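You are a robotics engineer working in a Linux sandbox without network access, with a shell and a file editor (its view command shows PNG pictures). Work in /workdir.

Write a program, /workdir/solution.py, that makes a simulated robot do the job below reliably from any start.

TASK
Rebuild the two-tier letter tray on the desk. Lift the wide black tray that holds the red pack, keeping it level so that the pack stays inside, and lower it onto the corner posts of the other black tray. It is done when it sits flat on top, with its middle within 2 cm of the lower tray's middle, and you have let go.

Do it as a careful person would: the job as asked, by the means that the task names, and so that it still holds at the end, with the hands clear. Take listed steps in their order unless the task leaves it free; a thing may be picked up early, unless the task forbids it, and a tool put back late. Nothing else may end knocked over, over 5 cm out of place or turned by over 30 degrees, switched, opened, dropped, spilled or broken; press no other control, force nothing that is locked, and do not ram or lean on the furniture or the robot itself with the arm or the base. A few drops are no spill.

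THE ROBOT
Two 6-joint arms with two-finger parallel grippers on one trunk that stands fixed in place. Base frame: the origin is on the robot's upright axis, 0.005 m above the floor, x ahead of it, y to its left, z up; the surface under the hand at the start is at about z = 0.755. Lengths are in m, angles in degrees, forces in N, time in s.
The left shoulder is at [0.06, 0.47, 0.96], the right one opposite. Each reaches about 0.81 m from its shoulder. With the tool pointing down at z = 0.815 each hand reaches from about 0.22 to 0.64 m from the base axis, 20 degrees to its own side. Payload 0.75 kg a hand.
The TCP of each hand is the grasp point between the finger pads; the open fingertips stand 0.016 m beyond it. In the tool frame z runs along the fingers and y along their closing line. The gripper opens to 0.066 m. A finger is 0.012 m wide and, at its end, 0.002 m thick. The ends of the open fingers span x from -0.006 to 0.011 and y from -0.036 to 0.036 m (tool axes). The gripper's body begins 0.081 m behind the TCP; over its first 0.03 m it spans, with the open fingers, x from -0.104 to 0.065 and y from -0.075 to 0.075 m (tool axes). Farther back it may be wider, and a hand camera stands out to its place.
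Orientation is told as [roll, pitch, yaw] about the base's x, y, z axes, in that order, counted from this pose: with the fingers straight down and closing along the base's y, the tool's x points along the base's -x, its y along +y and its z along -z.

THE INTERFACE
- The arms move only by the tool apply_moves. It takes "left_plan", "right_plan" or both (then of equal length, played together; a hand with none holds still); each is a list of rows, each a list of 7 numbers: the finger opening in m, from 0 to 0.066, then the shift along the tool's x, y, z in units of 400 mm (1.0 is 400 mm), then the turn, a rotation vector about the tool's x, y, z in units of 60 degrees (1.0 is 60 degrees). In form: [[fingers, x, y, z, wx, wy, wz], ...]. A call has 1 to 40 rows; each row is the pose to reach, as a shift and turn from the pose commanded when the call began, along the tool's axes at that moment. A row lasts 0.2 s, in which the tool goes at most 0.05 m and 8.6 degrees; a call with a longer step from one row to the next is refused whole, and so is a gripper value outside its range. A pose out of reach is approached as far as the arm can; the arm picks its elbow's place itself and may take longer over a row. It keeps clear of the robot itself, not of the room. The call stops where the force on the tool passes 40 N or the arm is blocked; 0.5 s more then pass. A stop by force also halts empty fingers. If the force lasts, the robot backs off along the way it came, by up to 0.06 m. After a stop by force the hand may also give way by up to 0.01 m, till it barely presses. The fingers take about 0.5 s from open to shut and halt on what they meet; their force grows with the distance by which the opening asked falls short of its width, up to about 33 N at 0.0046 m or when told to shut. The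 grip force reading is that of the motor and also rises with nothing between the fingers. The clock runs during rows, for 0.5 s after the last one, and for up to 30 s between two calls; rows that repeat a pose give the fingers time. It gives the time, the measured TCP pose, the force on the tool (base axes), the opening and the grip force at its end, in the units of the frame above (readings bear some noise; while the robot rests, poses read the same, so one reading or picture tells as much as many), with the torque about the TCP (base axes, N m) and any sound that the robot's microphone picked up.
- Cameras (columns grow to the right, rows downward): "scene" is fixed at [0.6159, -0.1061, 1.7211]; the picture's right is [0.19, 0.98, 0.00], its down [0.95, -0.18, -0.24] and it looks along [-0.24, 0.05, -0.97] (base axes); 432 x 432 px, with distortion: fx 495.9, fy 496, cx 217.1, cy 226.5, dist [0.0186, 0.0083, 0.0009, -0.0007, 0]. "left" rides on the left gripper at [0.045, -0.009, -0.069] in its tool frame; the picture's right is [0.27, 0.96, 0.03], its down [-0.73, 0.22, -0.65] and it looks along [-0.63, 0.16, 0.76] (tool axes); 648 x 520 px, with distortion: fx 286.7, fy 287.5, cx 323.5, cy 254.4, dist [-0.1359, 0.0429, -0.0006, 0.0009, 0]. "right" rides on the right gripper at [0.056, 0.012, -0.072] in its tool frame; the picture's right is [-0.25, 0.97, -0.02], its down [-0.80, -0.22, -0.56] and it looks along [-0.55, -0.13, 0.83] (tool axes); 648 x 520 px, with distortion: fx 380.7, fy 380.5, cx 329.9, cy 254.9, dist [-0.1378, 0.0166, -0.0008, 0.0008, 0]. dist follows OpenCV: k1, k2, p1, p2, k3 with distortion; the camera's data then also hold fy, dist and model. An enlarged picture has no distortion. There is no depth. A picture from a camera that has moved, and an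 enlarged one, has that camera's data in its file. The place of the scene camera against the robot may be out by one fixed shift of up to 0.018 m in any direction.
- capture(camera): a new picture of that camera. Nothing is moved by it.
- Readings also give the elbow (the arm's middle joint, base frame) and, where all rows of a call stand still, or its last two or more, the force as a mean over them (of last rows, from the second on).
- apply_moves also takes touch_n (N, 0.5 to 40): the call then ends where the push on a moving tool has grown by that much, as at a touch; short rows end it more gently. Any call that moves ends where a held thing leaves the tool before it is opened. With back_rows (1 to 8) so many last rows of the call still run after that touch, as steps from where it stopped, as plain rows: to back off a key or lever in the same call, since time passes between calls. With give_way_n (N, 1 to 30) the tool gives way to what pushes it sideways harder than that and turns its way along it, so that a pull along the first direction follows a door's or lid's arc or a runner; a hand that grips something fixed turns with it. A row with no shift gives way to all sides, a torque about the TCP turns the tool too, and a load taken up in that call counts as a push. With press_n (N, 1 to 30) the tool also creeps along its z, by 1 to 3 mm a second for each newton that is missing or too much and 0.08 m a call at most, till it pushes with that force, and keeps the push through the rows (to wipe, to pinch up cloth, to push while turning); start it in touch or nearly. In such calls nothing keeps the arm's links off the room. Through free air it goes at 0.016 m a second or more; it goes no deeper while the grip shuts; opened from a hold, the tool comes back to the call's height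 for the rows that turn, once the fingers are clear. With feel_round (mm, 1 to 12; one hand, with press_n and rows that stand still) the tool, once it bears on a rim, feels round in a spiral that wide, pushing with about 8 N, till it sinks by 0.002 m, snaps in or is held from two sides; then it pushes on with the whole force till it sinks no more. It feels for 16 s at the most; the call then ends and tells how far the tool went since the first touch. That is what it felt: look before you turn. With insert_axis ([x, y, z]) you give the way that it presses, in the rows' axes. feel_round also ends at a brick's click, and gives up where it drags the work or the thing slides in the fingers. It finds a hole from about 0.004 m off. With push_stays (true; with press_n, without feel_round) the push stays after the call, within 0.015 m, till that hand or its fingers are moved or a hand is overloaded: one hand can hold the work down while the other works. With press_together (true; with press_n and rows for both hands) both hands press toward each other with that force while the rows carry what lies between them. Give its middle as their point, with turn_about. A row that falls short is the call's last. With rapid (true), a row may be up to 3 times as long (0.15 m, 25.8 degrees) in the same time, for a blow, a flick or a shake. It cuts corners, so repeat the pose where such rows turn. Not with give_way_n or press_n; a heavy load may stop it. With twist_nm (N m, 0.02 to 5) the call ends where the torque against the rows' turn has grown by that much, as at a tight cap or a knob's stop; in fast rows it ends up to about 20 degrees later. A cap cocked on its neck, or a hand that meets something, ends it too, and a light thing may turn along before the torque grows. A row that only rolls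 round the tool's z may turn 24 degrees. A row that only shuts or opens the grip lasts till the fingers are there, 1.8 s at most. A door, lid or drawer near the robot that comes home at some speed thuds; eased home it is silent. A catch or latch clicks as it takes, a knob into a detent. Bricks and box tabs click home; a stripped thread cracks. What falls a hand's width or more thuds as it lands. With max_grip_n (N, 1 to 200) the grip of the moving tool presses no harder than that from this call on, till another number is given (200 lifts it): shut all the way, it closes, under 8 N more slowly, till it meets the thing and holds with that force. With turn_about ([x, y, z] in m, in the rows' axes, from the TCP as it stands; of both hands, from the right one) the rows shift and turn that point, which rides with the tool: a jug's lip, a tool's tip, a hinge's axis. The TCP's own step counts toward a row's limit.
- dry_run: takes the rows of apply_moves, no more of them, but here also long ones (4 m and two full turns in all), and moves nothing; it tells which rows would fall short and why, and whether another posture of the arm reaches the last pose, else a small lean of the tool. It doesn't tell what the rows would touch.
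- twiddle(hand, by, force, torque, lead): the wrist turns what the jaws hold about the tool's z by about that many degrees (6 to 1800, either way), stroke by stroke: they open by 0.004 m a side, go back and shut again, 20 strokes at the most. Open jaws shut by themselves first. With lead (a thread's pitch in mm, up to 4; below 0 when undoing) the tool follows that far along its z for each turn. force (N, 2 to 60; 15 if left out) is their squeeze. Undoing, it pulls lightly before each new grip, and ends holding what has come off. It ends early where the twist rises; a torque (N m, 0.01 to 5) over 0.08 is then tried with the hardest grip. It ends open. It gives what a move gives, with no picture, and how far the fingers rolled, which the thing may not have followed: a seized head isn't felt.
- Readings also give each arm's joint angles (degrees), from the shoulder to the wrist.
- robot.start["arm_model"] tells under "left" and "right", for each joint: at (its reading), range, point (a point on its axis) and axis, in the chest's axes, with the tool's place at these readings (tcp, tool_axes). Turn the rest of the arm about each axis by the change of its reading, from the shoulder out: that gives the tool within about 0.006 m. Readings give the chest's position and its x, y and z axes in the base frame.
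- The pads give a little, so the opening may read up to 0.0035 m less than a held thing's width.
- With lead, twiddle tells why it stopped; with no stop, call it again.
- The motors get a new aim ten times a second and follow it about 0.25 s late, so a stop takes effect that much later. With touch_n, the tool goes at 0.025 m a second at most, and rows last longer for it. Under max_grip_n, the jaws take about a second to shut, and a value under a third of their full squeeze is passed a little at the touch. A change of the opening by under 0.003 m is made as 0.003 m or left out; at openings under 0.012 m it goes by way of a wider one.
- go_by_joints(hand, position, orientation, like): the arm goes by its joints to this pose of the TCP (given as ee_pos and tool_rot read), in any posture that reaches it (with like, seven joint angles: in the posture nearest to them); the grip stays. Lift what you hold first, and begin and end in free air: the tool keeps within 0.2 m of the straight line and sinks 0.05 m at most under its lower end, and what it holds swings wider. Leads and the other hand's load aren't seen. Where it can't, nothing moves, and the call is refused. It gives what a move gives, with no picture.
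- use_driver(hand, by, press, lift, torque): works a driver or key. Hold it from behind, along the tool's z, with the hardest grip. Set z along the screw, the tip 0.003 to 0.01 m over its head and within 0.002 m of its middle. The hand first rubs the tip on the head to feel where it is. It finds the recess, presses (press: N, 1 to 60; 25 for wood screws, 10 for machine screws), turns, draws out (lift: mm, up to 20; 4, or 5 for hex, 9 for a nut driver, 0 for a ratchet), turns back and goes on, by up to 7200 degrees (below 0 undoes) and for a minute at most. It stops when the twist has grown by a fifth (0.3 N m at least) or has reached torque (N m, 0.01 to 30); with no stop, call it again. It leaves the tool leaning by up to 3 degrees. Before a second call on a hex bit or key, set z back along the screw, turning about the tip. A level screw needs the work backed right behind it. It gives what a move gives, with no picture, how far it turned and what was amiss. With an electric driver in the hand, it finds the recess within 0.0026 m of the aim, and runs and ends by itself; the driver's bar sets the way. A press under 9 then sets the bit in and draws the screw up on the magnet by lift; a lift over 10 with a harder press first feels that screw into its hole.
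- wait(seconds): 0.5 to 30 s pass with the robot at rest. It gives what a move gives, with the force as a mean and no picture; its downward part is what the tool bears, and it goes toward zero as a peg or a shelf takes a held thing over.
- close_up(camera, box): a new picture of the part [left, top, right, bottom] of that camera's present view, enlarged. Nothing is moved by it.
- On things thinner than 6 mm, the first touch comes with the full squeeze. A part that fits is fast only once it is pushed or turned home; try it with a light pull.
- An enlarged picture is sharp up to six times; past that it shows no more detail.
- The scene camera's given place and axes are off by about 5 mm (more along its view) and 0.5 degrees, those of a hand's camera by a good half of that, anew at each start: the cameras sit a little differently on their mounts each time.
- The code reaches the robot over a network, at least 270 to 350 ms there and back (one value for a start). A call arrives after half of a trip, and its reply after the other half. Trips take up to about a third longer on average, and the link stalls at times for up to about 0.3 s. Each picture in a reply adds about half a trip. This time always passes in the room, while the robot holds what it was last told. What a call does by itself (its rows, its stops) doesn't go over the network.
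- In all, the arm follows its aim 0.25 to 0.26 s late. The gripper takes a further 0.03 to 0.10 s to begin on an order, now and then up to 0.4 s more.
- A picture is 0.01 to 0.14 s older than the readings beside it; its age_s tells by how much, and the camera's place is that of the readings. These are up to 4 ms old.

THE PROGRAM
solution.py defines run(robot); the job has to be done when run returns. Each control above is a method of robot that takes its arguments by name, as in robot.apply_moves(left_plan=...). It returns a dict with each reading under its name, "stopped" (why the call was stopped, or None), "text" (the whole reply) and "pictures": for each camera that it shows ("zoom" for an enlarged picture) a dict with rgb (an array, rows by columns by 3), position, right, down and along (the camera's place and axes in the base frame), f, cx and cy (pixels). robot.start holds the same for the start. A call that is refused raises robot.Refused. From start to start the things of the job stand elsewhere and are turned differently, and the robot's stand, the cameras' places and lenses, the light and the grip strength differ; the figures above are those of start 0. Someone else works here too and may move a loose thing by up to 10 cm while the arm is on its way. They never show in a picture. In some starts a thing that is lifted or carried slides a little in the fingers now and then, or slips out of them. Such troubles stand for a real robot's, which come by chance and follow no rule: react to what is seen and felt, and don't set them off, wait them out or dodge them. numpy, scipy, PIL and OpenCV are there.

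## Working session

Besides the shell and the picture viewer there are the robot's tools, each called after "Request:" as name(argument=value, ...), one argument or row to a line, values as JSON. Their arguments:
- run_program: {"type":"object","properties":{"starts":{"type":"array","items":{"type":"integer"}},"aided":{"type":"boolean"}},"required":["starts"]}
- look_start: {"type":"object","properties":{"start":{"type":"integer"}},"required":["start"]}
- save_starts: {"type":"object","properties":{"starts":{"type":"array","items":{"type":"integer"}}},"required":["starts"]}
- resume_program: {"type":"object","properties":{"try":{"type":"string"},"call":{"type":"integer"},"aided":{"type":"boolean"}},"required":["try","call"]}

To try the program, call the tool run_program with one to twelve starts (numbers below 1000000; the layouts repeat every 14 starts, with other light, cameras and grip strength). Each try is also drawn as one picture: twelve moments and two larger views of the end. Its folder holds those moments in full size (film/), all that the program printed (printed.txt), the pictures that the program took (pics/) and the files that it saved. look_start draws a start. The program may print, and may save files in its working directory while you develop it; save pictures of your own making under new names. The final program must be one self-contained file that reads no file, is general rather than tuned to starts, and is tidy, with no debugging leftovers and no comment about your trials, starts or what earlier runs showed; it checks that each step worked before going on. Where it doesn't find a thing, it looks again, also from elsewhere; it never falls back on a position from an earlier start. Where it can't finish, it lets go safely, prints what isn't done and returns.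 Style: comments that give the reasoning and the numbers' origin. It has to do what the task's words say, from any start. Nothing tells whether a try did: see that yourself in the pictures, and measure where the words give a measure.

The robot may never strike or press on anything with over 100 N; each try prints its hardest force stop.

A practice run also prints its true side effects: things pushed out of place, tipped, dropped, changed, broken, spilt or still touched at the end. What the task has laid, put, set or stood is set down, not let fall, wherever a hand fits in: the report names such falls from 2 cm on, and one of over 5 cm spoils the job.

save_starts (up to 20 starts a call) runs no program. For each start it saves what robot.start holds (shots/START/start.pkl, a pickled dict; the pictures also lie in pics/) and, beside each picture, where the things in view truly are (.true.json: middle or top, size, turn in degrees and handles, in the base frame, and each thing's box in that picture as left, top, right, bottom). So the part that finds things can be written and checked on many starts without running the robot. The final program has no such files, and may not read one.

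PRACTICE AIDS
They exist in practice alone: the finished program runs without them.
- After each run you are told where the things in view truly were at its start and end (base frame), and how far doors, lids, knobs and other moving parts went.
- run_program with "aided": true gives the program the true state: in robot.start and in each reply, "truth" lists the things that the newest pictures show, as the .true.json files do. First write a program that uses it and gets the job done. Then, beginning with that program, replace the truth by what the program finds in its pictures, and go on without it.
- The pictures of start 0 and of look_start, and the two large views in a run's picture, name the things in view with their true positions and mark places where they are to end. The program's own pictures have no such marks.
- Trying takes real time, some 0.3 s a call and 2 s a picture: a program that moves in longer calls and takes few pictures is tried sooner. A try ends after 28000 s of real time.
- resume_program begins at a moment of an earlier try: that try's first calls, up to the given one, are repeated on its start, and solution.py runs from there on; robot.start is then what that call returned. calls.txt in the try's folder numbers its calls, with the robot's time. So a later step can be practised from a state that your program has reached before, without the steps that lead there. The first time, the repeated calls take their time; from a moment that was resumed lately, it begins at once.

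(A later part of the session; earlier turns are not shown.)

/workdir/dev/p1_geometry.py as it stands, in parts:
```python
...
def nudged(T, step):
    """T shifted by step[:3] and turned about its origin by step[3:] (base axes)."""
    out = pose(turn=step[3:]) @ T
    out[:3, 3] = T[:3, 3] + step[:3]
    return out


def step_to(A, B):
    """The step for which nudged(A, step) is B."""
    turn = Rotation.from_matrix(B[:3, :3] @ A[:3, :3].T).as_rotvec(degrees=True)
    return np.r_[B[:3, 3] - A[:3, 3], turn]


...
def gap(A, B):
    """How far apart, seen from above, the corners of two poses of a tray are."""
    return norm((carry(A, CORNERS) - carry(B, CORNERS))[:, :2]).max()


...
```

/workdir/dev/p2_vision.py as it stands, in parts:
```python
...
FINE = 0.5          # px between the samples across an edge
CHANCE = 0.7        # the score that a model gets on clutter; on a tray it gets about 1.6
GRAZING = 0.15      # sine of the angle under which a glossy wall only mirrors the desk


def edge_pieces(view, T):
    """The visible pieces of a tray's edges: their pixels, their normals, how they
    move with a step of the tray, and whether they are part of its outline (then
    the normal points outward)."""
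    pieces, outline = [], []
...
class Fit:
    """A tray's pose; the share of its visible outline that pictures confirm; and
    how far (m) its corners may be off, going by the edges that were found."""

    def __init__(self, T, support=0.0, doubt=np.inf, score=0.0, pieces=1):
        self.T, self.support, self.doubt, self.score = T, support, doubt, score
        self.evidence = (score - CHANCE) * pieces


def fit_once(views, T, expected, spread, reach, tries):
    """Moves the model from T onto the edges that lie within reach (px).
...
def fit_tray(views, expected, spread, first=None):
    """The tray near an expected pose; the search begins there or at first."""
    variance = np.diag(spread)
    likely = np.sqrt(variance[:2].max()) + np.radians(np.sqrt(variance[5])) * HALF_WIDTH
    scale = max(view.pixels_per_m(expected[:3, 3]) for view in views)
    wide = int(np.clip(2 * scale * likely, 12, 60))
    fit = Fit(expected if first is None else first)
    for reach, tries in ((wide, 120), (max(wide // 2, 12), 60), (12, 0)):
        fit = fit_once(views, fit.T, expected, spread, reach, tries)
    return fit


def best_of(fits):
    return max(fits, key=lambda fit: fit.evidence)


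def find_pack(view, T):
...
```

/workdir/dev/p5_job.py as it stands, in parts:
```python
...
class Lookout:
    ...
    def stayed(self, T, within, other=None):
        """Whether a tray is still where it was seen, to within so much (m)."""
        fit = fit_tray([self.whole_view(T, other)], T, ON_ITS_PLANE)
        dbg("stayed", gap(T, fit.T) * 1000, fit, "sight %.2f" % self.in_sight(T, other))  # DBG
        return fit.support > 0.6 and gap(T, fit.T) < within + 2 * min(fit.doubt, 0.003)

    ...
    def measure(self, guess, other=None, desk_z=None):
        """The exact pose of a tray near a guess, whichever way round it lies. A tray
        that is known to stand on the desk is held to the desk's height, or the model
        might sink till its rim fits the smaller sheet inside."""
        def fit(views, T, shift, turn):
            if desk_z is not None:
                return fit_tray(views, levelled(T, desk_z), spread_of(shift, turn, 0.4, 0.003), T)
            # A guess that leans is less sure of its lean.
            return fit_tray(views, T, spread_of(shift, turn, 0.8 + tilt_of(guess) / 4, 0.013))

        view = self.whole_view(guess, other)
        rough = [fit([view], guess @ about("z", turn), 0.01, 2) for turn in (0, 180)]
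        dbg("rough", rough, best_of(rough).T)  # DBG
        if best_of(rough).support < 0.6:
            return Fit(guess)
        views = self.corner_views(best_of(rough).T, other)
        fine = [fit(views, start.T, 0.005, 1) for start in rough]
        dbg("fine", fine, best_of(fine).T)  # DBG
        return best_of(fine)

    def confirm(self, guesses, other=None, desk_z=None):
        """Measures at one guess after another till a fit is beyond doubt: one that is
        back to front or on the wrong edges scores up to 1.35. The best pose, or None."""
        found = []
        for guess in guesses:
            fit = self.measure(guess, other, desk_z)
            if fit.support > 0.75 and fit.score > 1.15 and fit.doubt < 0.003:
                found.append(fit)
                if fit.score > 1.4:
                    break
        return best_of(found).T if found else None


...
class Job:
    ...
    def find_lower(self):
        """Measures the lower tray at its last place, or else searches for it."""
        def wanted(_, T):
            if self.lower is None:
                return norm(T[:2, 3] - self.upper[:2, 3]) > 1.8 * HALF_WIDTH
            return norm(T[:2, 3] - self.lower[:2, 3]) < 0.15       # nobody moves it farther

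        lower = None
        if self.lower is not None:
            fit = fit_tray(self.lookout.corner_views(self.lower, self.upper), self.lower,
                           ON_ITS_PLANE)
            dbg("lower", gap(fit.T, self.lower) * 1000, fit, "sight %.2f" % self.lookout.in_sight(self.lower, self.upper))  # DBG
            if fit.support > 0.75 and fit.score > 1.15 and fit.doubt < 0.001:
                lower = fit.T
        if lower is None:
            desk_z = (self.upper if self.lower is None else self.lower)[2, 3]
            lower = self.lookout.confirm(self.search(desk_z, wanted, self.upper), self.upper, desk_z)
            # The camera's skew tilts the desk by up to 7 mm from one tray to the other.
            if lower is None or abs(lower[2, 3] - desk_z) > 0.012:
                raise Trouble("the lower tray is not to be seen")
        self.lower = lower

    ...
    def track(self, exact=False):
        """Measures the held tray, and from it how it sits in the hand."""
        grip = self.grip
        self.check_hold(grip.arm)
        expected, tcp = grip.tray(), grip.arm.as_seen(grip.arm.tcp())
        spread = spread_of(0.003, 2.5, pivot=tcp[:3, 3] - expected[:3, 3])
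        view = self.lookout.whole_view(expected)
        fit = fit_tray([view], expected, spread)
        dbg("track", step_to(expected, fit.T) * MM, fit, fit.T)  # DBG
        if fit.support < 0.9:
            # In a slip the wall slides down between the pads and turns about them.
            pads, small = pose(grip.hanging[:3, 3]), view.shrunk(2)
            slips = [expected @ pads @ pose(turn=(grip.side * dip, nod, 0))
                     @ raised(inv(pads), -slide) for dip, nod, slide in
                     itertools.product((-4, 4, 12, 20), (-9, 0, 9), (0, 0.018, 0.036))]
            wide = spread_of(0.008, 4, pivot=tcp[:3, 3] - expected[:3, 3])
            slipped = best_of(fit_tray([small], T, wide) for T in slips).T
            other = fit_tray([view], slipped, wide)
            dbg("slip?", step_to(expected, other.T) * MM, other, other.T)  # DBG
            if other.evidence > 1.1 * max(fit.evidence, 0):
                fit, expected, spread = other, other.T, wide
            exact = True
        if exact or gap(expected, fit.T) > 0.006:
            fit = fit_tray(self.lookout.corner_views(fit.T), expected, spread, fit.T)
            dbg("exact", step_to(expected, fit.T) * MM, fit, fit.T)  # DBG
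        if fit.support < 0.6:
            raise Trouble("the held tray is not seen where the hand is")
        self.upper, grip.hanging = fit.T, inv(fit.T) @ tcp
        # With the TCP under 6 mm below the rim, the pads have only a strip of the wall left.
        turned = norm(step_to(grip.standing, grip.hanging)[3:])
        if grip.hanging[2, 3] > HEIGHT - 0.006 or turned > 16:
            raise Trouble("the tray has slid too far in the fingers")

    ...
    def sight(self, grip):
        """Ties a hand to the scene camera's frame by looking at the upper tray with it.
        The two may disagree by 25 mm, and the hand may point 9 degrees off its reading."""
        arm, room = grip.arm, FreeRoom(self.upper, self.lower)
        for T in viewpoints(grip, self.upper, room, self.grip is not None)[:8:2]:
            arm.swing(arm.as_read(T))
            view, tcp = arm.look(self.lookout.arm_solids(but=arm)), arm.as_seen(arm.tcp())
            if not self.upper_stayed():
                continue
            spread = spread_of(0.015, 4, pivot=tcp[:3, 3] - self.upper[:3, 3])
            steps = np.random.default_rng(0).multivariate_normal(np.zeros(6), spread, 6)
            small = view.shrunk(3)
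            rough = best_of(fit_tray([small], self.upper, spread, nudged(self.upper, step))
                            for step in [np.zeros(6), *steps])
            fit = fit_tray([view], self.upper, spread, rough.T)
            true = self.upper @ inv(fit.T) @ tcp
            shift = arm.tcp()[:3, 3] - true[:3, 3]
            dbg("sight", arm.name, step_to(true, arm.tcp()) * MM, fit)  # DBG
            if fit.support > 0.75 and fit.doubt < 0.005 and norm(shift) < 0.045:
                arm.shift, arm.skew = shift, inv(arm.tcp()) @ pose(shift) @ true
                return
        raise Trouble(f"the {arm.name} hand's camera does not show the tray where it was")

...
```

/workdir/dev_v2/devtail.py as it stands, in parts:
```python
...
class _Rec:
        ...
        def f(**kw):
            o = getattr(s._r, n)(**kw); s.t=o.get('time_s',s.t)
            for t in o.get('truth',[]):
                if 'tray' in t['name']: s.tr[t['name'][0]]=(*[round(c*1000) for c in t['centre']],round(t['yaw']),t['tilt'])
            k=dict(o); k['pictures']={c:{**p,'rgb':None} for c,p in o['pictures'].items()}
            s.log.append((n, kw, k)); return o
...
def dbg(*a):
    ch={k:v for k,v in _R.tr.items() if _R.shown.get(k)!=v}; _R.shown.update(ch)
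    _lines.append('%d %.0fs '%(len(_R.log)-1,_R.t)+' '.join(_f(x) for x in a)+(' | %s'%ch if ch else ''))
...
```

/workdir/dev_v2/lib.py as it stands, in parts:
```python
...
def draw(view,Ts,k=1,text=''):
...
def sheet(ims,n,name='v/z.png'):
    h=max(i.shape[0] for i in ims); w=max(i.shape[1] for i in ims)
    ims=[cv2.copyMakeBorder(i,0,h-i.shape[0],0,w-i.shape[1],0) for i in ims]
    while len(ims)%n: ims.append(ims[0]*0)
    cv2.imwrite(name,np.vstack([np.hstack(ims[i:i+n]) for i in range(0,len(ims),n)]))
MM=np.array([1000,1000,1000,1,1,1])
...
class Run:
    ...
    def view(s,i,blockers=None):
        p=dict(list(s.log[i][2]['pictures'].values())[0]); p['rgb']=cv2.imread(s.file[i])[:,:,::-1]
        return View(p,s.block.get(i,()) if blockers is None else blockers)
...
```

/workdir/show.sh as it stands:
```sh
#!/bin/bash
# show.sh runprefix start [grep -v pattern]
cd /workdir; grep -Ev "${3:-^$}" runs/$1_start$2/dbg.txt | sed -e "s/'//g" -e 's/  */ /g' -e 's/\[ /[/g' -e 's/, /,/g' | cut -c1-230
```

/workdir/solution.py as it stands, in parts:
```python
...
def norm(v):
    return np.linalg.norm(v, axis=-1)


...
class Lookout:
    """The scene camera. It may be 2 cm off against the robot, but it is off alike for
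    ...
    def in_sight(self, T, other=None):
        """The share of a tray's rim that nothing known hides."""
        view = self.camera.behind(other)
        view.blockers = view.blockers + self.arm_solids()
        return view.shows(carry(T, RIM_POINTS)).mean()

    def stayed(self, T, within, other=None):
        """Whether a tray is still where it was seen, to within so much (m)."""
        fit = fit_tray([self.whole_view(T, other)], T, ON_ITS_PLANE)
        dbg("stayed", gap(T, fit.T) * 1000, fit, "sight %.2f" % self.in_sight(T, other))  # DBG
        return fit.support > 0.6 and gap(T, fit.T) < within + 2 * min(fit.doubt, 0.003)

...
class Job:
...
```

```bash
cd /workdir && for s in 103 205 208 203 211 234; do echo "== $s"; ./show.sh 016 $s | grep -E 'rough|fine' | tail -2; ./show.sh 016 $s | grep guess | awk '{printf "%s%s ", $3, $10}'; echo; done; ./show.sh 016 201 | grep -E 'rough|fine' | cut -c1-110
```

```text
== 103
11 7s rough [<s0.83 d1.0 q1.36 e91>,<s0.69 d1.3 q1.03 e45>] @(462 80 813 -179.3 0.3)
15 7s fine [<s0.94 d0.3 q1.46 e257>,<s0.68 d0.4 q1.04 e112>] @(462 80 812 -179.2 0.5)
U5.7 U34.3 U126.2 U0.6 U22.9 U1.7 U21.7 U0.5 U23.0 L6.0 L29.9 L312.3 L0.3 L43.7 L0.7 L47.9 L0.3 L36.0 
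== 205
11 7s rough [<s0.96 d1.4 q1.49 e96>,<s0.87 d1.7 q1.33 e78>] @(485 60 790 91.4 0.2)
15 7s fine [<s0.95 d0.4 q1.49 e236>,<s0.79 d0.6 q1.01 e93>] @(485 61 789 91.4 0.3)
U5.0 U29.1 U38.0 U0.7 U15.6 U0.6 U14.2 U568.2 U556.3 U0.7 U14.8 L5.8 L33.1 L33.9 L1.1 L48.2 L41.6 L4.8 L1.1 L48.3 
== 208
11 7s rough [<s0.99 d1.4 q1.50 e94>,<s0.68 d1.4 q0.99 e34>] @(485 110 784 -4.3 0.4)
15 7s fine [<s0.98 d0.3 q1.59 e256>,<s0.53 d0.4 q0.91 e62>] @(485 111 784 -4.3 0.2)
U8.7 U36.0 U29.7 U0.3 U24.3 U27.5 U0.7 U504.3 U491.5 U0.4 U24.4 L7.5 L29.1 L56.2 L1.4 L30.5 L24.1 L70.7 L23.6 L70.8 L383.8 L380.5 
== 203
11 7s rough [<s0.98 d1.0 q1.65 e128>,<s0.76 d1.2 q1.19 e68>] @(478 127 801 -4.4 0.4)
15 7s fine [<s0.99 d0.3 q1.65 e296>,<s0.73 d0.4 q1.12 e133>] @(478 127 799 -4.3 0.2)
U10.1 U26.7 U324.1 U0.9 U9.8 U16.4 U2.3 U1.0 U50.8 L9.1 L40.3 L33.5 L0.8 L43.4 L0.9 L35.2 L0.9 L35.3 L0.9 L35.0 
== 211
11 6s rough [<s0.90 d1.2 q1.24 e65>,<s0.98 d1.2 q1.51 e99>] @(466 -40 789 -176.8 0.1)
15 6s fine [<s0.80 d0.4 q1.07 e106>,<s0.87 d0.3 q1.56 e256>] @(466 -40 788 -176.8 0.3)
U7.2 U38.3 U42.1 U1.3 U38.0 U36.0 U11.8 U35.6 U20.7 L3.2 L42.7 L316.2 L30.4 L8.1 L0.5 L49.3 L0.4 L49.5 L0.5 L49.0 
== 234
11 7s rough [<s1.00 d1.1 q1.57 e113>,<s0.73 d1.5 q1.18 e59>] @(449 122 795 -1.9 0.9)
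15 7s fine [<s1.00 d0.3 q1.68 e303>,<s0.65 d0.4 q1.04 e99>] @(449 122 794 -2.0 0.9)
U4.9 U30.3 U34.0 U0.5 U28.7 U27.7 U1.2 U403.1 U418.1 U0.1 U28.5 L6.1 L33.3 L100.7 L1.4 L12.9 L1.2 L12.7 L1.3 L13.1 L1.2 L13.0 
4 6s rough [<s0.55 d1.9 q0.74 e4>,<s0.55 d1.9 q0.72 e3>] @(340 -143 809 -179.3 1.0) | {u: (475,-246,797,1,0),l
5 6s rough [<s1.00 d1.9 q1.68 e78>,<s0.86 d2.3 q1.20 e43>] @(479 -245 800 0.7 0.6)
9 6s fine [<s0.94 d0.5 q1.64 e185>,<s0.69 d0.8 q1.07 e79>] @(479 -244 798 0.9 0.4)
12 6s rough [<s0.72 d1.2 q1.28 e78>,<s0.98 d1.0 q1.58 e121>] @(458 93 800 -179.2 0.3)
16 6s fine [<s0.86 d0.3 q1.20 e156>,<s0.71 d0.3 q1.46 e241>] @(458 93 800 -179.2 0.6)
17 6s rough [<s0.68 d1.4 q1.25 e74>,<s0.63 d1.4 q1.07 e51>] @(412 92 800 0.8 0.2)
21 6s fine [<s0.57 d0.5 q1.00 e96>,<s0.55 d0.5 q0.87 e55>] @(400 93 797 0.8 0.5)
22 6s rough [<s0.73 d1.2 q1.08 e50>,<s0.76 d1.3 q1.03 e41>] @(551 95 798 -179.0 0.6)
26 6s fine [<s0.63 d0.3 q0.98 e86>,<s0.61 d0.4 q0.87 e49>] @(551 96 795 -179.0 0.9)
28 6s rough [<s0.70 d1.2 q1.29 e79>,<s0.96 d1.0 q1.58 e121>] @(458 93 800 -179.2 0.3)
32 6s fine [<s0.84 d0.3 q1.18 e152>,<s0.70 d0.3 q1.45 e238>] @(458 93 800 -179.2 0.6)
33 6s rough [<s0.69 d1.4 q1.26 e76>,<s0.64 d1.5 q1.08 e52>] @(412 92 800 0.8 0.2)
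37 6s fine [<s0.57 d0.5 q1.00 e96>,<s0.54 d0.5 q0.88 e59>] @(400 93 797 0.8 0.5)
39 6s rough [<s0.70 d1.2 q1.29 e80>,<s0.98 d1.0 q1.58 e122>] @(458 93 800 -179.2 0.3)
43 6s fine [<s0.86 d0.3 q1.18 e151>,<s0.72 d0.3 q1.44 e235>] @(458 93 800 -179.2 0.6)
44 6s rough [<s0.70 d1.4 q1.25 e75>,<s0.64 d1.5 q1.08 e52>] @(412 92 800 0.8 0.3)
48 6s fine [<s0.56 d0.4 q0.99 e95>,<s0.54 d0.5 q0.88 e56>] @(400 93 797 0.8 0.5)
53 47s rough [<s0.98 d1.0 q1.58 e122>,<s0.69 d1.2 q1.28 e79>] @(458 93 800 -179.2 0.3)
57 47s fine [<s0.70 d0.3 q1.45 e236>,<s0.83 d0.3 q1.18 e152>] @(458 93 800 -179.2 0.6)
58 47s rough [<s0.59 d1.5 q1.09 e54>,<s0.63 d1.3 q1.03 e45>] @(512 93 801 -179.1 0.1)
63 62s rough [<s0.67 d2.1 q0.94 e20>,<s0.71 d2.1 q0.98 e21>] @(727 98 798 0.9 0.2)
67 62s fine [<s0.60 d0.8 q0.68 e-4>,<s0.61 d0.8 q0.76 e14>] @(728 98 796 0.9 0.5)
68 62s rough [<s0.78 d2.3 q0.99 e21>,<s0.80 d2.3 q1.12 e26>] @(766 99 794 0.9 0.4)
72 62s fine [<s0.64 d0.8 q0.75 e14>,<s0.66 d0.8 q0.86 e37>] @(767 97 800 0.9 0.4)
```

```bash
cd /workdir && python3 - <<'E'
exec(open('/workdir/dev/lib.py').read())
r=Run('016_start201'); f=max((f for f in r.fits if f[0]==16),key=lambda f:f[6])
sheet([draw(r.view(i),[f[4]],1,str(i)) for i in (12,13,14,15,16)],3)
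E
cat dev/t9.py
```

```text
exec(open('/workdir/dev/lib.py').read())
rows=[]
for d in sum([sorted(glob.glob('runs/'+a+'*')) for a in sys.argv[1:]],[]):
    r=Run(d[5:]); bias=None
    for f in r.fits:
        i=f[1][-1][0]
        if r.log[i][0]!='close_up' or f[1][0][1]<400: continue
        c=carry(f[4],(0,0,.03)); ts=[r.truth(i,n) for n in('upper','lower')]
        if bias is None:
            if len(f[1])==4 and abs(wrapped(yaw_of(f[4])-ts[0]['yaw']))<5: bias=c-ts[0]['centre']
            else: continue
        t=min(ts,key=lambda t:norm(c-bias-t['centre']))
        dy=abs(wrapped(yaw_of(f[4])-t['yaw'])); e=c-bias-t['centre']
        kind='flip' if dy>90 else 'true' if norm(e[:2])<.004 and abs(e[2])<.007 and dy<2 else 'off'
        rows.append((kind,len(f[1]),t['name'][0],round(float(f[5]),2),round(float(f[6]),2),d[5:].replace('_start',':'),i,np.round(e*1000).astype(int).tolist()))
for kind in('true','flip','off'):
    for n in(1,4):
        for w in 'ul':
            a=[x for x in rows if x[:3]==(kind,n,w)]
            if not a: continue
            s=np.array([x[3:5] for x in a]); print(kind,n,w,len(a),'sup',np.percentile(s[:,0],[0,5,50,95,100]),'score',np.percentile(s[:,1],[0,5,50,95,100]))
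            if kind=='off': print('   ',[x[3:] for x in a][:10])
            if kind=='true': print('   ',[x[3:7] for x in sorted(a,key=lambda x:x[3])[:3]])
```

View /workdir/v/z.png

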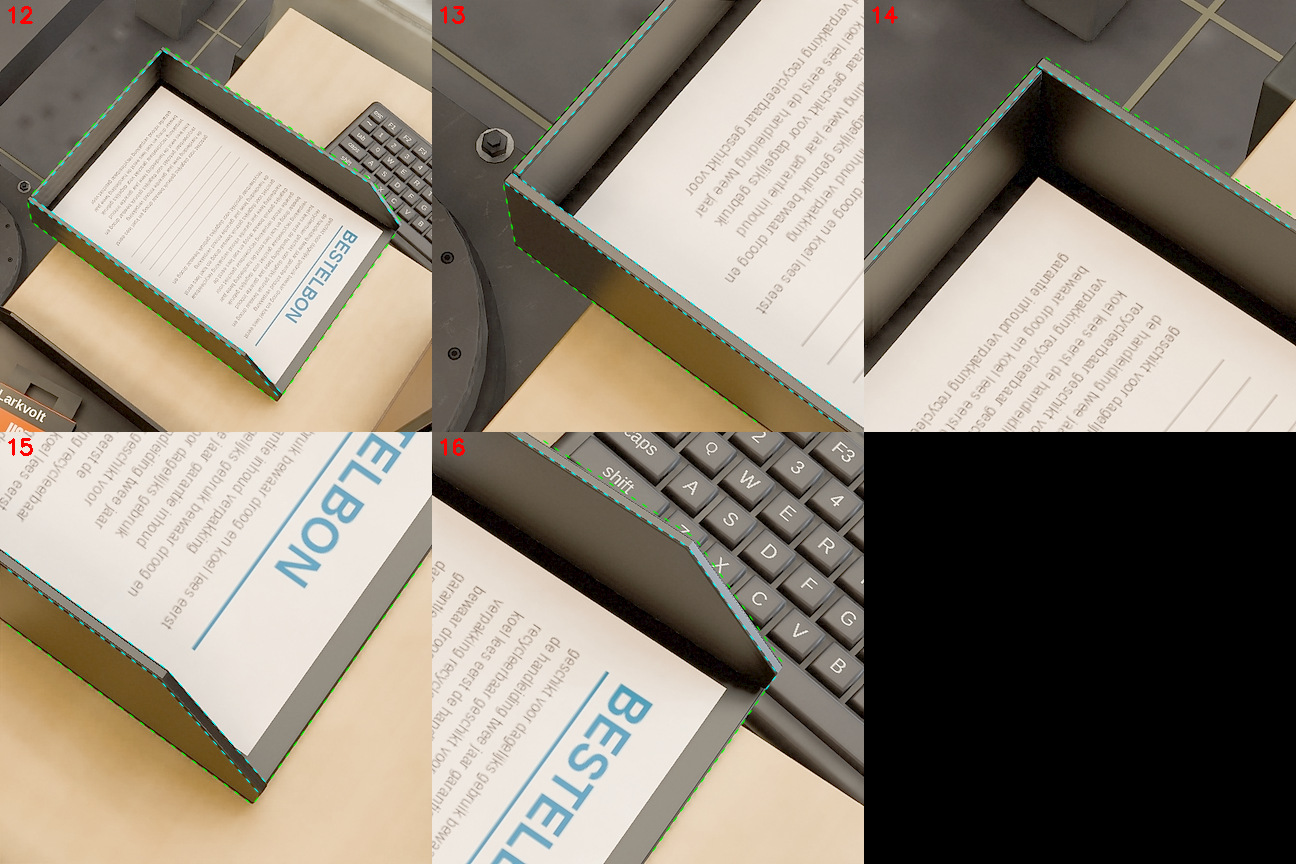

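```bash
cd /workdir && python3 - <<'E'
exec(open('/workdir/dev/lib.py').read())
r=Run('016_start201'); f=max((f for f in r.fits if f[0]==16),key=lambda f:f[6])
def crop(i,x,y,Ts): return draw(r.view(i),Ts,4)[y*4:y*4+440,x*4:x*4+440]
c=[(13,55,120),(14,120,45),(15,190,285)]
sheet([crop(*k,[]) for k in c]+[crop(*k,[f[4]]) for k in c],3)
E
```

```text
(no output)
```

View /workdir/v/z.png

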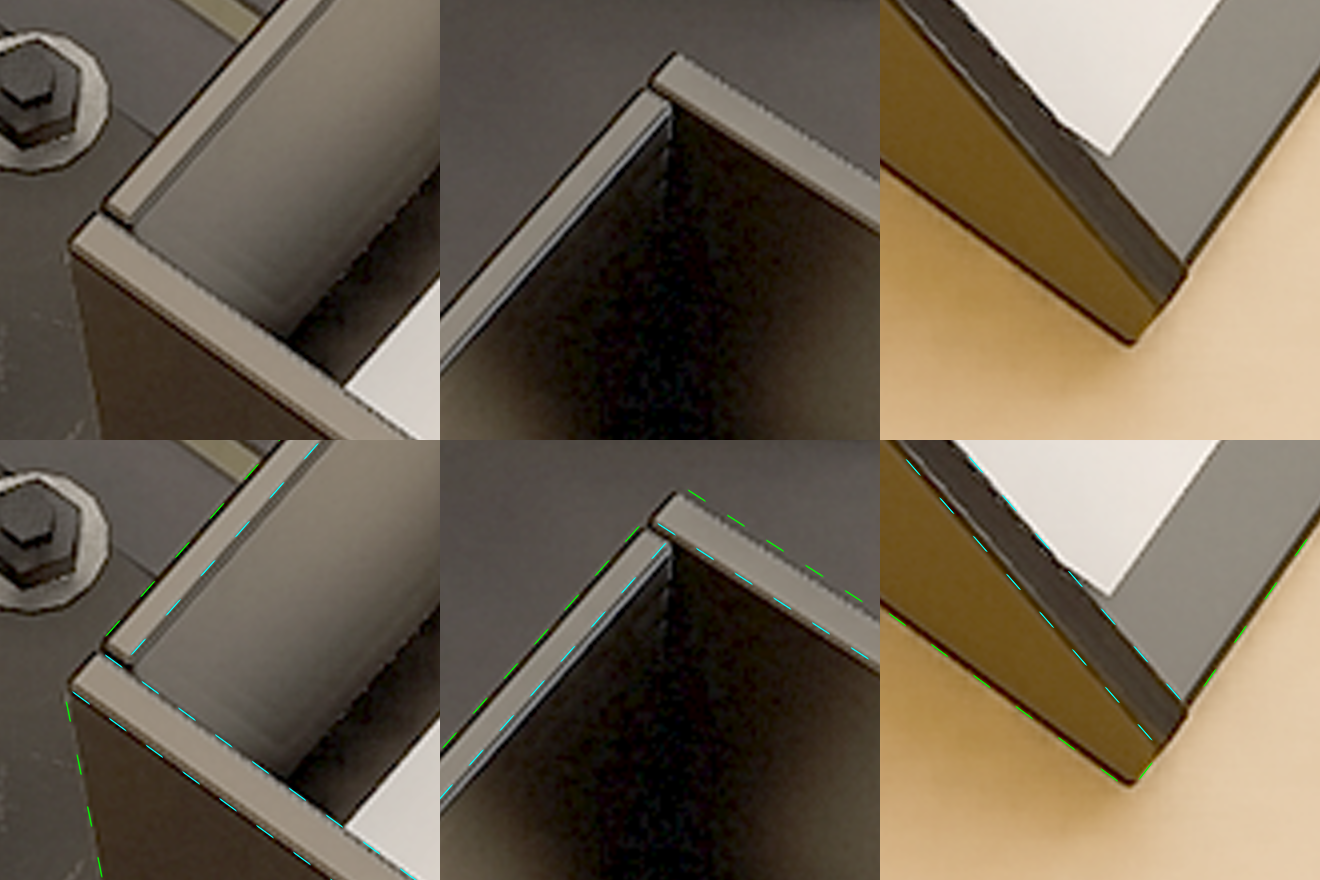

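```bash
cd /workdir && cat > dev/t21.py <<'E'
import re,glob,sys,collections
rows=collections.defaultdict(list)
for d in sum([sorted(glob.glob('runs/'+a+'*')) for a in sys.argv[1:]],[]):
    if d.endswith('013_start103'): continue
    for l in open(d+'/dbg.txt'):
        w=l.split(); m=re.findall(r'<s([\d.]+) d([\d.inf]+) q([\d.]+) e(-?\d+)>',l)
        if m:
            m=max(m,key=lambda x:int(x[3])); rows[w[2]].append((float(m[2]),float(m[0]),d[5:].replace('_start',':')+'@'+w[0]))
for k,v in rows.items():
    print(k,len(v),' '.join('%.2f/%.2f(%s)'%x for x in sorted(v)[:7]))
    print('    by support',' '.join('%.2f/%.2f'%x[:2] for x in sorted(v,key=lambda x:x[1])[:7]))
E
python3 dev/t21.py 011 012 013
```

```text
rough 82 1.12/0.80(012:7@166) 1.26/0.81(012:7@176) 1.35/0.95(012:7@161) 1.35/0.98(012:7@86) 1.37/0.92(013:110@127) 1.40/0.97(012:7@171) 1.41/1.00(013:108@10)
    by support 1.12/0.80 1.45/0.81 1.26/0.81 1.59/0.87 1.46/0.87 1.49/0.88 1.47/0.89
fine 82 1.04/0.68(012:7@170) 1.17/0.73(012:7@180) 1.37/0.78(012:7@175) 1.45/0.89(012:7@165) 1.46/0.98(012:7@90) 1.50/0.92(013:108@150) 1.50/0.93(012:5@269)
    by support 1.04/0.68 1.17/0.73 1.37/0.78 1.45/0.89 1.54/0.90 1.53/0.90 1.67/0.91
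stayed 291 1.26/0.97(012:7@104) 1.29/0.92(012:7@101) 1.33/0.98(013:110@35) 1.36/0.91(013:110@66) 1.37/0.95(011:3@67) 1.37/0.99(013:108@35) 1.38/0.85(012:4@109)
    by support 1.46/0.78 1.42/0.79 1.46/0.80 1.45/0.80 1.48/0.80 1.45/0.83 1.50/0.84
sight 46 1.34/0.89(012:4@102) 1.39/0.96(013:110@56) 1.40/0.96(013:102@17) 1.41/0.98(012:28@91) 1.44/0.84(012:11@17) 1.45/0.88(012:6@93) 1.49/0.96(012:5@273)
    by support 1.44/0.84 1.51/0.88 1.45/0.88 1.34/0.89 1.53/0.92 1.61/0.94 1.53/0.94
track 416 0.64/0.36(012:11@49) 1.22/1.00(013:108@55) 1.24/0.92(012:7@106) 1.27/0.90(012:7@130) 1.29/0.93(012:7@133) 1.30/0.93(012:7@134) 1.31/0.92(012:7@112)
    by support 0.64/0.36 1.43/0.77 1.32/0.81 1.58/0.81 1.55/0.82 1.61/0.82 1.57/0.84
lower 42 1.34/0.90(012:5@211) 1.49/0.87(012:5@293) 1.54/0.94(012:5@104) 1.55/0.97(012:5@173) 1.55/0.99(012:5@36) 1.57/1.00(012:11@89) 1.58/0.98(012:5@152)
    by support 1.49/0.87 1.34/0.90 1.54/0.94 1.61/0.94 1.59/0.96 1.63/0.96 1.63/0.97
slip? 29 1.31/0.81(012:4@111) 1.37/0.87(011:9@62) 1.42/0.89(012:11@105) 1.43/0.75(013:106@53) 1.47/0.91(012:11@98) 1.49/0.87(012:5@335) 1.50/0.83(011:1@69)
    by support 1.43/0.75 1.31/0.81 1.57/0.81 1.50/0.83 1.51/0.83 1.57/0.84 1.57/0.86
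exact 162 1.09/0.73(012:28@134) 1.27/0.83(012:11@45) 1.33/0.99(013:110@49) 1.33/0.99(013:110@56) 1.34/0.96(013:110@63) 1.37/0.99(012:7@110) 1.38/0.69(012:5@257)
    by support 1.38/0.69 1.09/0.73 1.44/0.77 1.27/0.83 1.55/0.88 1.55/0.88 1.64/0.88
```

```bash
cd /workdir && ./show.sh 012 28 | awk '$1>=126 && $1<=141' | cut -c1-150; python3 - <<'E'
p='dev/p2_vision.py'; s=open(p).read()
s=s.replace('''CHANCE = 0.7        # the score that a model gets on clutter; on a tray it gets about 1.6
GRAZING = 0.15      # sine of the angle under which a glossy wall only mirrors the desk
''','''GRAZING = 0.15      # sine of the angle under which a glossy wall only mirrors the desk
# Marks for a fit's score, which is about 1.6 where the model lies on a tray:
CHANCE = 0.7        # what it gets on clutter,
FAIR = 1.0          # more than on the best clutter nearby,
GOOD = 1.2          # more than on two or three of a tray's sides,
SURE = 1.4          # more than on a tray that lies back to front.
''')
s=s.replace('''    """A tray's pose; the share of its visible outline that pictures confirm; and
    how far (m) its corners may be off, going by the edges that were found."""''','''    """A tray's pose; the share of its visible outline that pictures confirm; how far
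    (m) its corners may be off; and how strong its edges are, on average and in sum."""''')
open(p,'w').write(s)
p='dev/p5_job.py'; s=open(p).read()
for a,b in [
("return fit.support > 0.6 and gap(T, fit.T)","return fit.score > FAIR and gap(T, fit.T)"),
("if best_of(rough).support < 0.6:","if best_of(rough).score < FAIR:"),
('''till a fit is beyond doubt: one that is
        back to front or on the wrong edges scores up to 1.35. The best pose, or None."""''','''till a fit is sure. The best pose, or None."""'''),
("if fit.support > 0.75 and fit.score > 1.15 and fit.doubt < 0.003:","if fit.score > GOOD and fit.doubt < 0.003:"),
("if fit.score > 1.4:","if fit.score > SURE:"),
("if fit.support > 0.75 and fit.score > 1.15 and fit.doubt < 0.001:","if fit.score > GOOD and fit.doubt < 0.001:"),
("        if fit.support < 0.9:\n","        if fit.support < 0.9 or fit.score < GOOD:\n"),
("        if fit.support < 0.6:\n            raise","        if fit.score < FAIR:\n            raise"),
("if fit.support > 0.75 and fit.doubt < 0.005 and","if fit.score > GOOD and fit.doubt < 0.005 and"),
]:
    assert a in s,a
    s=s.replace(a,b)
open(p,'w').write(s)
E
grep -n support dev/p5_job.py; ./build.sh
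```

```text
126 193s track [-0.5 0.5 -1.2 0.1 0.2 -0.0] <s0.94 d2.4 q1.72 e98> @(415 48 875 -84.1 0.5) | {u: (405,61,869,-84,0)}
127 193s stayed 0.6 <s1.00 d0.5 q1.82 e53> sight 0.37
129 196s track [0.3 0.0 0.3 0.3 -0.2 0.0] <s0.92 d2.5 q1.64 e91> @(462 48 878 -84.0 0.4) | {u: (453,61,872,-84,0)}
130 196s track [-0.0 -0.1 -0.4 0.1 0.0 0.0] <s0.97 d2.4 q1.66 e92> @(462 48 878 -83.9 0.4)
134 196s exact [-0.6 2.5 -0.8 -0.5 0.2 -0.0] <s0.73 d0.6 q1.09 e96> @(462 51 877 -84.0 0.2)
136 202s track [0.5 -2.6 0.6 0.7 -0.2 0.1] <s0.97 d2.4 q1.69 e95> @(462 45 866 -84.2 0.7) | {u: (453,59,860,-84,0)}
140 202s exact [0.8 -2.9 -0.8 1.4 -0.3 0.1] <s0.97 d0.5 q1.50 e201> @(463 45 865 -84.2 1.4)
140 202s height 14.0 along [2.1 2.0] across [0.2 0.3] above [11.9 8.6 20.6 17.3]
208:        if fit.support < 0.9 or fit.score < GOOD:
1418 solution.py
```

```bash
cd /workdir && python3 - <<'E'
exec(open('/workdir/dev/lib.py').read())
r=Run('012_start28'); f=[f for f in r.fits if f[0]==134][-1]
vs=[r.view(i) for i,_,_ in f[1]]; exp,spread,first=f[2]
rng=np.random.default_rng(1); fs=[]
for k in range(8):
    g=fit_tray(vs,exp,spread,nudged(first,rng.normal(size=6)*[.001,.001,.002,.4,.4,.2]*(k>0))); fs.append(g); print(step_to(exp,g.T)*MM,'%.2f %.2f'%(g.support,g.score))
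sheet([draw(v,[fs[0].T],1) for v in vs[:3]]+[draw(v,[best_of(fs).T],1) for v in vs[:3]],3)
E
```

```text
[-0.55  2.47 -0.78 -0.49  0.24 -0.04] 0.73 1.09
[-0.55  2.49 -0.80 -0.41  0.25 -0.04] 0.71 1.09
[-0.53  2.43 -0.93 -0.55  0.23 -0.04] 0.73 1.09
[ 0.09  0.11 -2.50  1.61  0.16  0.06] 0.97 1.52
[-0.62  3.53  3.52 -3.77 -0.39 -0.18] 0.94 1.31
[-0.53  2.47 -0.84 -0.37  0.24 -0.03] 0.72 1.09
[-0.83  2.52  3.69 -3.43  0.00 -0.18] 0.51 0.83
[-0.75  2.49  3.43 -3.25 -0.05 -0.17] 0.51 0.82
```

View /workdir/v/z.png

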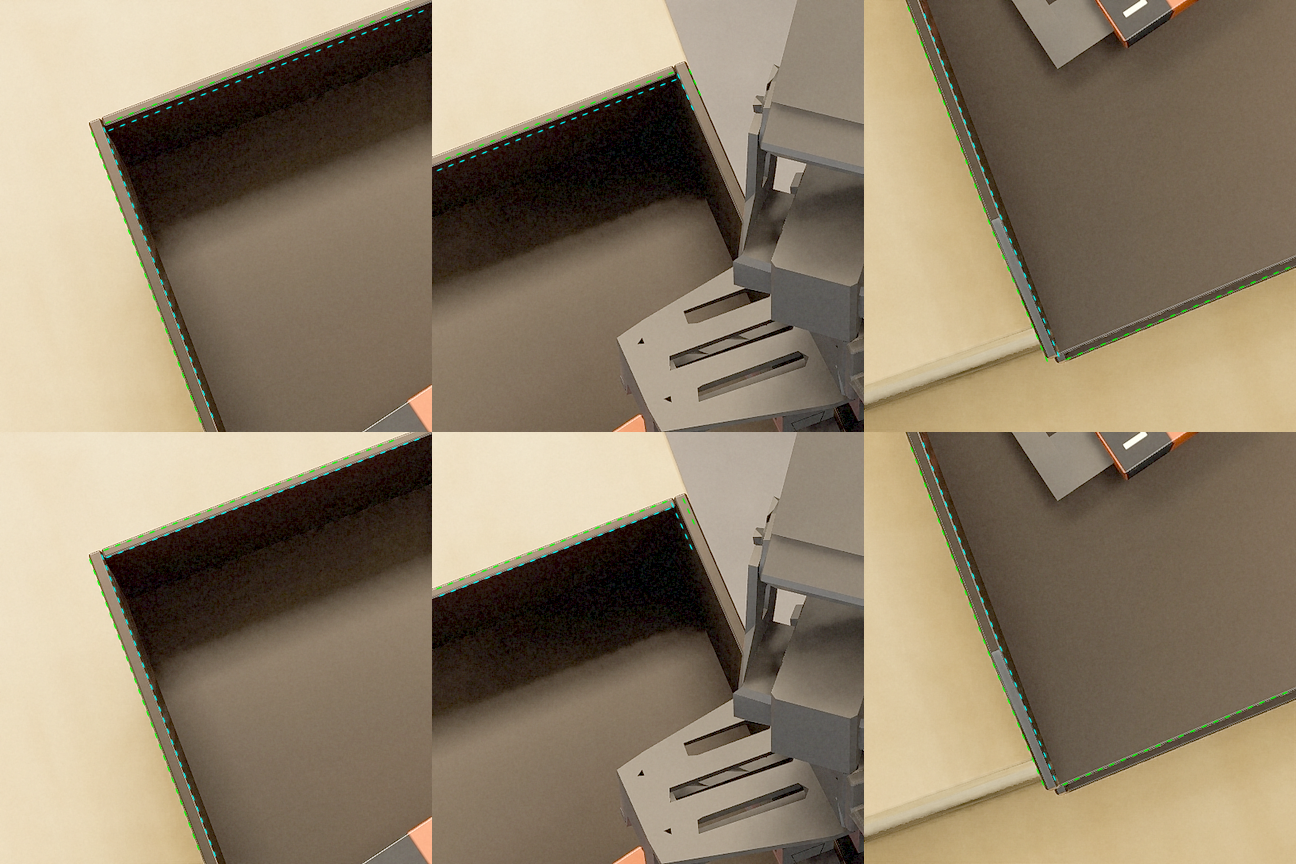

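```bash
cd /workdir && python3 - <<'E'
p='dev/p2_vision.py'; s=open(p).read()
a=s.index('    fit = Fit(expected if first is None else first)'); b=s.index('def best_of')
s=s[:a]+'''    fit = Fit(expected if first is None else first)
    # A long step may bring other edges into view, so each result is rated afresh.
    for reach, tries in ((12, 0), (wide, 120), (max(wide // 2, 12), 60)):
        moved = fit_once(views, fit.T, expected, spread, reach, tries) if tries else fit
        rated = fit_once(views, moved.T, expected, spread, 12, 0)
        fit = best_of([fit, rated]) if tries else rated
    return fit


'''+s[b:]
open(p,'w').write(s)
E
cat > dev/t22.py <<'E'
exec(open('/workdir/dev/lib.py').read())
from multiprocessing import Pool
cv2.setNumThreads(0)
def one(d):
    r=Run(d[5:]); out=[]
    for f in r.fits:
        if len(f[1])!=4 or (len(f[2])<3 and f[6]<1.35): continue
        g=fit_tray([r.view(i,b) for i,_,b in f[1]],*f[2],**f[3])
        out.append((d[5:].replace('_start',':'),f[0],round(float(f[6]),2),round(float(g.score),2),round(float(gap(g.T,f[4]))*1000,1)))
    return out
res=sum(Pool().map(one,sum([sorted(glob.glob('runs/'+a+'*')) for a in sys.argv[1:]],[])),[])
print(len(res),'better',[x for x in res if x[3]>x[2]+.05],'\nworse',[x for x in res if x[3]<x[2]-.05])
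E
export OMP_NUM_THREADS=1 OPENBLAS_NUM_THREADS=1; time python3 dev/t22.py 011 012
```

```text
165 better [('012:28', 134, 1.09, 1.54, 2.7)] 
worse []
real	0m33.692s
user	0m56.019s
sys	0m1.748s
```

```bash
cd /workdir && cat > dev/exp_move.py <<'E'


_ms={}
def _mode(job):
    if 'mode' not in _ms:
        t=[t for t in _R.start['truth'] if 'upper' in t['name']][0]['centre']
        lay=int(np.argmin([norm(np.array(t[:2])-c) for c in [(.536,-.27),(.57,-.324),(.551,-.334),(.451,-.064),(.403,-.318),(.475,-.246),(.507,-.317),(.484,-.175),(.469,-.224),(.505,-.25),(.462,-.177),(.508,-.051),(.444,-.212),(.471,-.369)]]))
        _ms['mode']=dict(MODES.get(lay,{}))
    return _ms['mode']
def _shift(job,key,name):
    m=_mode(job).pop(key,None)
    if m is None: return False
    setattr(job,name,nudged(getattr(job,name),np.array([m[0],m[1],0,0,0,m[2]]))); dbg('INJECT',key,name,getattr(job,name)); return True
_cg=Job.choose_grip
def _choose(self): _shift(self,'A','upper'); return _cg(self)
Job.choose_grip=_choose
_tk=Job.take
def _take(self,grip):
    _shift(self,'B','upper')
    if _shift(self,'F','upper'): self.upper_stayed=lambda: True
    try: return _tk(self,grip)
    finally: self.__dict__.pop('upper_stayed',None)
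Job.take=_take
_co=Job.carry_over
def _carry(self): _shift(self,'C','lower'); return _co(self)
Job.carry_over=_carry
_tv=Job.travel
def _travel(self):
    if _shift(self,'E','lower'): self.lookout.stayed=lambda T,w,o=None: True
    elif _shift(self,'D','lower'): self.lookout.stayed=lambda T,w,o=None: self.lookout.in_sight(T,o)>.55 or Lookout.stayed(self.lookout,T,w,o)
    try: return _tv(self)
    finally: self.lookout.__dict__.pop('stayed',None)
Job.travel=_travel
E
cat > move.sh <<'E'
#!/bin/bash
cd /workdir; (cat dev/p[0-9]_*.py; echo "MODES=$1"; cat dev/exp_move.py dev/devtail.py) > solution.py; python3 -m py_compile solution.py
E
chmod +x move.sh; ./move.sh "{5:{},0:{'A':(-.03,-.07,10),'C':(-.02,.08,8)},4:{'B':(.02,-.02,3),'E':(-.01,-.05,4)},13:{'F':(0,.05,0),'D':(-.02,-.04,-6)},7:{'E':(-.03,.04,5)},9:{'E':(-.05,0.01,0)}}"
```

```text
(no output)
```

Request:
run_program(
  starts=[201,210,200,209,203,205],
  aided=true,
)

```text
start 201: the program ran to its end; ended at 518 s after 401 calls; force stops 9, the hardest at 40 N; side effects: none; picture: runs/017_start201/film.png
truly, at the start (base frame, m): upper letter tray middle [0.475, -0.246, 0.797], turned 1.0 degrees; lower letter tray middle [0.454, 0.09, 0.797], turned -179.0 degrees; memory stick pack middle [0.441, -0.227, 0.78], turned 11.0 degrees; order form middle [0.454, 0.09, 0.771], its own corners [[0.304, 0.193, 0.77], [0.307, -0.017, 0.771], [0.604, -0.012, 0.771], [0.601, 0.198, 0.77]], 100% lying open; HDMI cable box middle [0.737, 0.068, 0.898], turned 91.0 degrees
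truly, at the end (base frame, m): upper letter tray middle [0.454, 0.092, 0.857], turned -178.0 degrees; lower letter tray middle [0.454, 0.091, 0.797], turned -178.0 degrees; computer mouse middle [0.433, -0.748, 0.787], turned -69.0 degrees
Backing off: the right arm was stopped: stopped in row 3 (right hand): the force on the tool passed its limit at 40 N (the readings are from after the stop); the commanded pose is now the measured one.
Backing off: the left arm was stopped: stopped in row 6 (left hand): the force on the tool passed its limit at 40 N (the readings are from after the stop); the commanded pose is now the measured one.
Done: the trays are stacked, the pack inside.

start 210: the program ran to its end; ended at 160 s after 130 calls; force stops 0; side effects: none; picture: runs/017_start210/film.png
truly, at the start (base frame, m): upper letter tray middle [0.536, -0.27, 0.785], turned 3.0 degrees; lower letter tray middle [0.454, 0.06, 0.785], turned -84.0 degrees; order form middle [0.454, 0.06, 0.758], its own corners [[0.364, -0.098, 0.758], [0.573, -0.077, 0.759], [0.543, 0.219, 0.759], [0.334, 0.197, 0.758]], 100% lying open; memory stick pack middle [0.501, -0.252, 0.768], turned 13.0 degrees; HDMI cable box middle [0.721, 0.075, 0.895], turned 100.0 degrees
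truly, at the end (base frame, m): upper letter tray middle [0.453, 0.059, 0.845], turned -84.0 degrees; lower letter tray middle [0.454, 0.06, 0.785], turned -84.0 degrees
Backing off: the upper tray is no longer where it was.
Done: the trays are stacked, the pack inside.

start 200: the program ran to its end; ended at 244 s after 211 calls; force stops 0; side effects: none; picture: runs/017_start200/film.png
truly, at the start (base frame, m): upper letter tray middle [0.403, -0.318, 0.787], turned -6.0 degrees; lower letter tray middle [0.477, -0.034, 0.787], turned -19.0 degrees; order form middle [0.477, -0.034, 0.761], its own corners [[0.583, -0.181, 0.76], [0.651, 0.017, 0.761], [0.37, 0.113, 0.761], [0.302, -0.086, 0.76]], 100% lying open; memory stick pack middle [0.371, -0.295, 0.77], turned 4.0 degrees; HDMI cable box middle [0.739, -0.065, 0.879], turned 87.0 degrees
truly, at the end (base frame, m): upper letter tray middle [0.478, -0.032, 0.847], turned -19.0 degrees; lower letter tray middle [0.477, -0.034, 0.787], turned -19.0 degrees
Backing off: the upper tray is no longer where it was.
Backing off: the tray could not be lined up with the lower one.
Done: the trays are stacked, the pack inside.

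start 209: the program ran to its end; ended at 254 s after 180 calls; force stops 0; side effects: none; picture: runs/017_start209/film.png
truly, at the start (base frame, m): upper letter tray middle [0.471, -0.369, 0.783], turned -7.0 degrees; lower letter tray middle [0.467, -0.029, 0.782], turned -90.0 degrees; order form middle [0.467, -0.029, 0.756], its own corners [[0.362, -0.177, 0.756], [0.572, -0.178, 0.756], [0.573, 0.119, 0.756], [0.363, 0.12, 0.756]], 100% lying open; HDMI cable box middle [0.689, -0.016, 0.883], turned 83.0 degrees; memory stick pack middle [0.44, -0.345, 0.765], turned 3.0 degrees; HDMI cable box middle [0.718, -0.02, 0.883], turned 83.0 degrees; cable display middle [0.757, -0.028, 0.915], turned 83.0 degrees; HDMI cable box middle [0.748, -0.024, 0.883], turned 83.0 degrees; prepaid card middle [0.643, -0.18, 0.753], turned 99.0 degrees; HDMI cable box middle [0.778, -0.028, 0.883], turned 83.0 degrees
truly, at the end (base frame, m): upper letter tray middle [0.468, -0.029, 0.842], turned -90.0 degrees; lower letter tray middle [0.467, -0.029, 0.782], turned -90.0 degrees
Backing off: the right fingers are 0.0 mm apart, which is not the wall's thickness.
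Backing off: the tray has slid too far in the fingers.
Done: the trays are stacked, the pack inside.

start 203: the program ran to its end; ended at 270 s after 233 calls; force stops 3, the hardest at 40 N; side effects: none; picture: runs/017_start203/film.png
truly, at the start (base frame, m): upper letter tray middle [0.484, -0.175, 0.788], turned 4.0 degrees; lower letter tray middle [0.466, 0.132, 0.788], turned -5.0 degrees; order form middle [0.466, 0.132, 0.762], its own corners [[0.604, 0.013, 0.761], [0.623, 0.223, 0.762], [0.328, 0.25, 0.762], [0.309, 0.041, 0.761]], 100% lying open; memory stick pack middle [0.449, -0.157, 0.771], turned 14.0 degrees; HDMI cable box middle [0.745, 0.189, 0.886], turned 99.0 degrees; prepaid card middle [0.694, 0.032, 0.759], turned 90.0 degrees; HDMI cable box middle [0.772, 0.193, 0.886], turned 99.0 degrees; cable display middle [0.807, 0.196, 0.904], turned 99.0 degrees; HDMI cable box middle [0.799, 0.197, 0.886], turned 99.0 degrees
truly, at the end (base frame, m): upper letter tray middle [0.466, 0.131, 0.848], turned -5.0 degrees; lower letter tray middle [0.466, 0.131, 0.788], turned -5.0 degrees; memory stick pack middle [0.438, 0.151, 0.831], turned 6.0 degrees; prepaid card middle [0.694, 0.032, 0.759], turned 90.0 degrees; HDMI cable box middle [0.745, 0.189, 0.886], turned 99.0 degrees; top-up card middle [0.789, 0.022, 0.759], turned 43.0 degrees; HDMI cable box middle [0.772, 0.193, 0.886], turned 99.0 degrees; cable display middle [0.807, 0.196, 0.904], turned 99.0 degrees; HDMI cable box middle [0.799, 0.197, 0.886], turned 99.0 degrees; HDMI cable box middle [0.825, 0.201, 0.886], turned 99.0 degrees; payment leaflet middle [0.777, -0.251, 0.759], its own corners [[0.946, -0.317, 0.758], [0.896, -0.113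, 0.758], [0.607, -0.184, 0.759], [0.657, -0.388, 0.759]], 100% lying open
Backing off: the right arm was stopped: stopped in row 3 (right hand): the force on the tool passed its limit at 40 N (the readings are from after the stop); the commanded pose is now the measured one.
Done: the trays are stacked, the pack inside.

start 205: the program ran to its end; ended at 188 s after 145 calls; force stops 0; side effects: none; picture: runs/017_start205/film.png
truly, at the start (base frame, m): upper letter tray middle [0.505, -0.25, 0.781], turned 2.0 degrees; lower letter tray middle [0.467, 0.058, 0.78], turned 91.0 degrees; order form middle [0.467, 0.058, 0.754], its own corners [[0.57, 0.208, 0.754], [0.36, 0.205, 0.754], [0.365, -0.092, 0.754], [0.575, -0.088, 0.754]], 100% lying open; memory stick pack middle [0.471, -0.23, 0.763], turned 12.0 degrees; HDMI cable box middle [0.758, 0.097, 0.886], turned 80.0 degrees; HDMI cable box middle [0.785, 0.092, 0.886], turned 80.0 degrees
truly, at the end (base frame, m): upper letter tray middle [0.469, 0.06, 0.84], turned 91.0 degrees; lower letter tray middle [0.467, 0.058, 0.78], turned 91.0 degrees
Done: the trays are stacked, the pack inside.
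```

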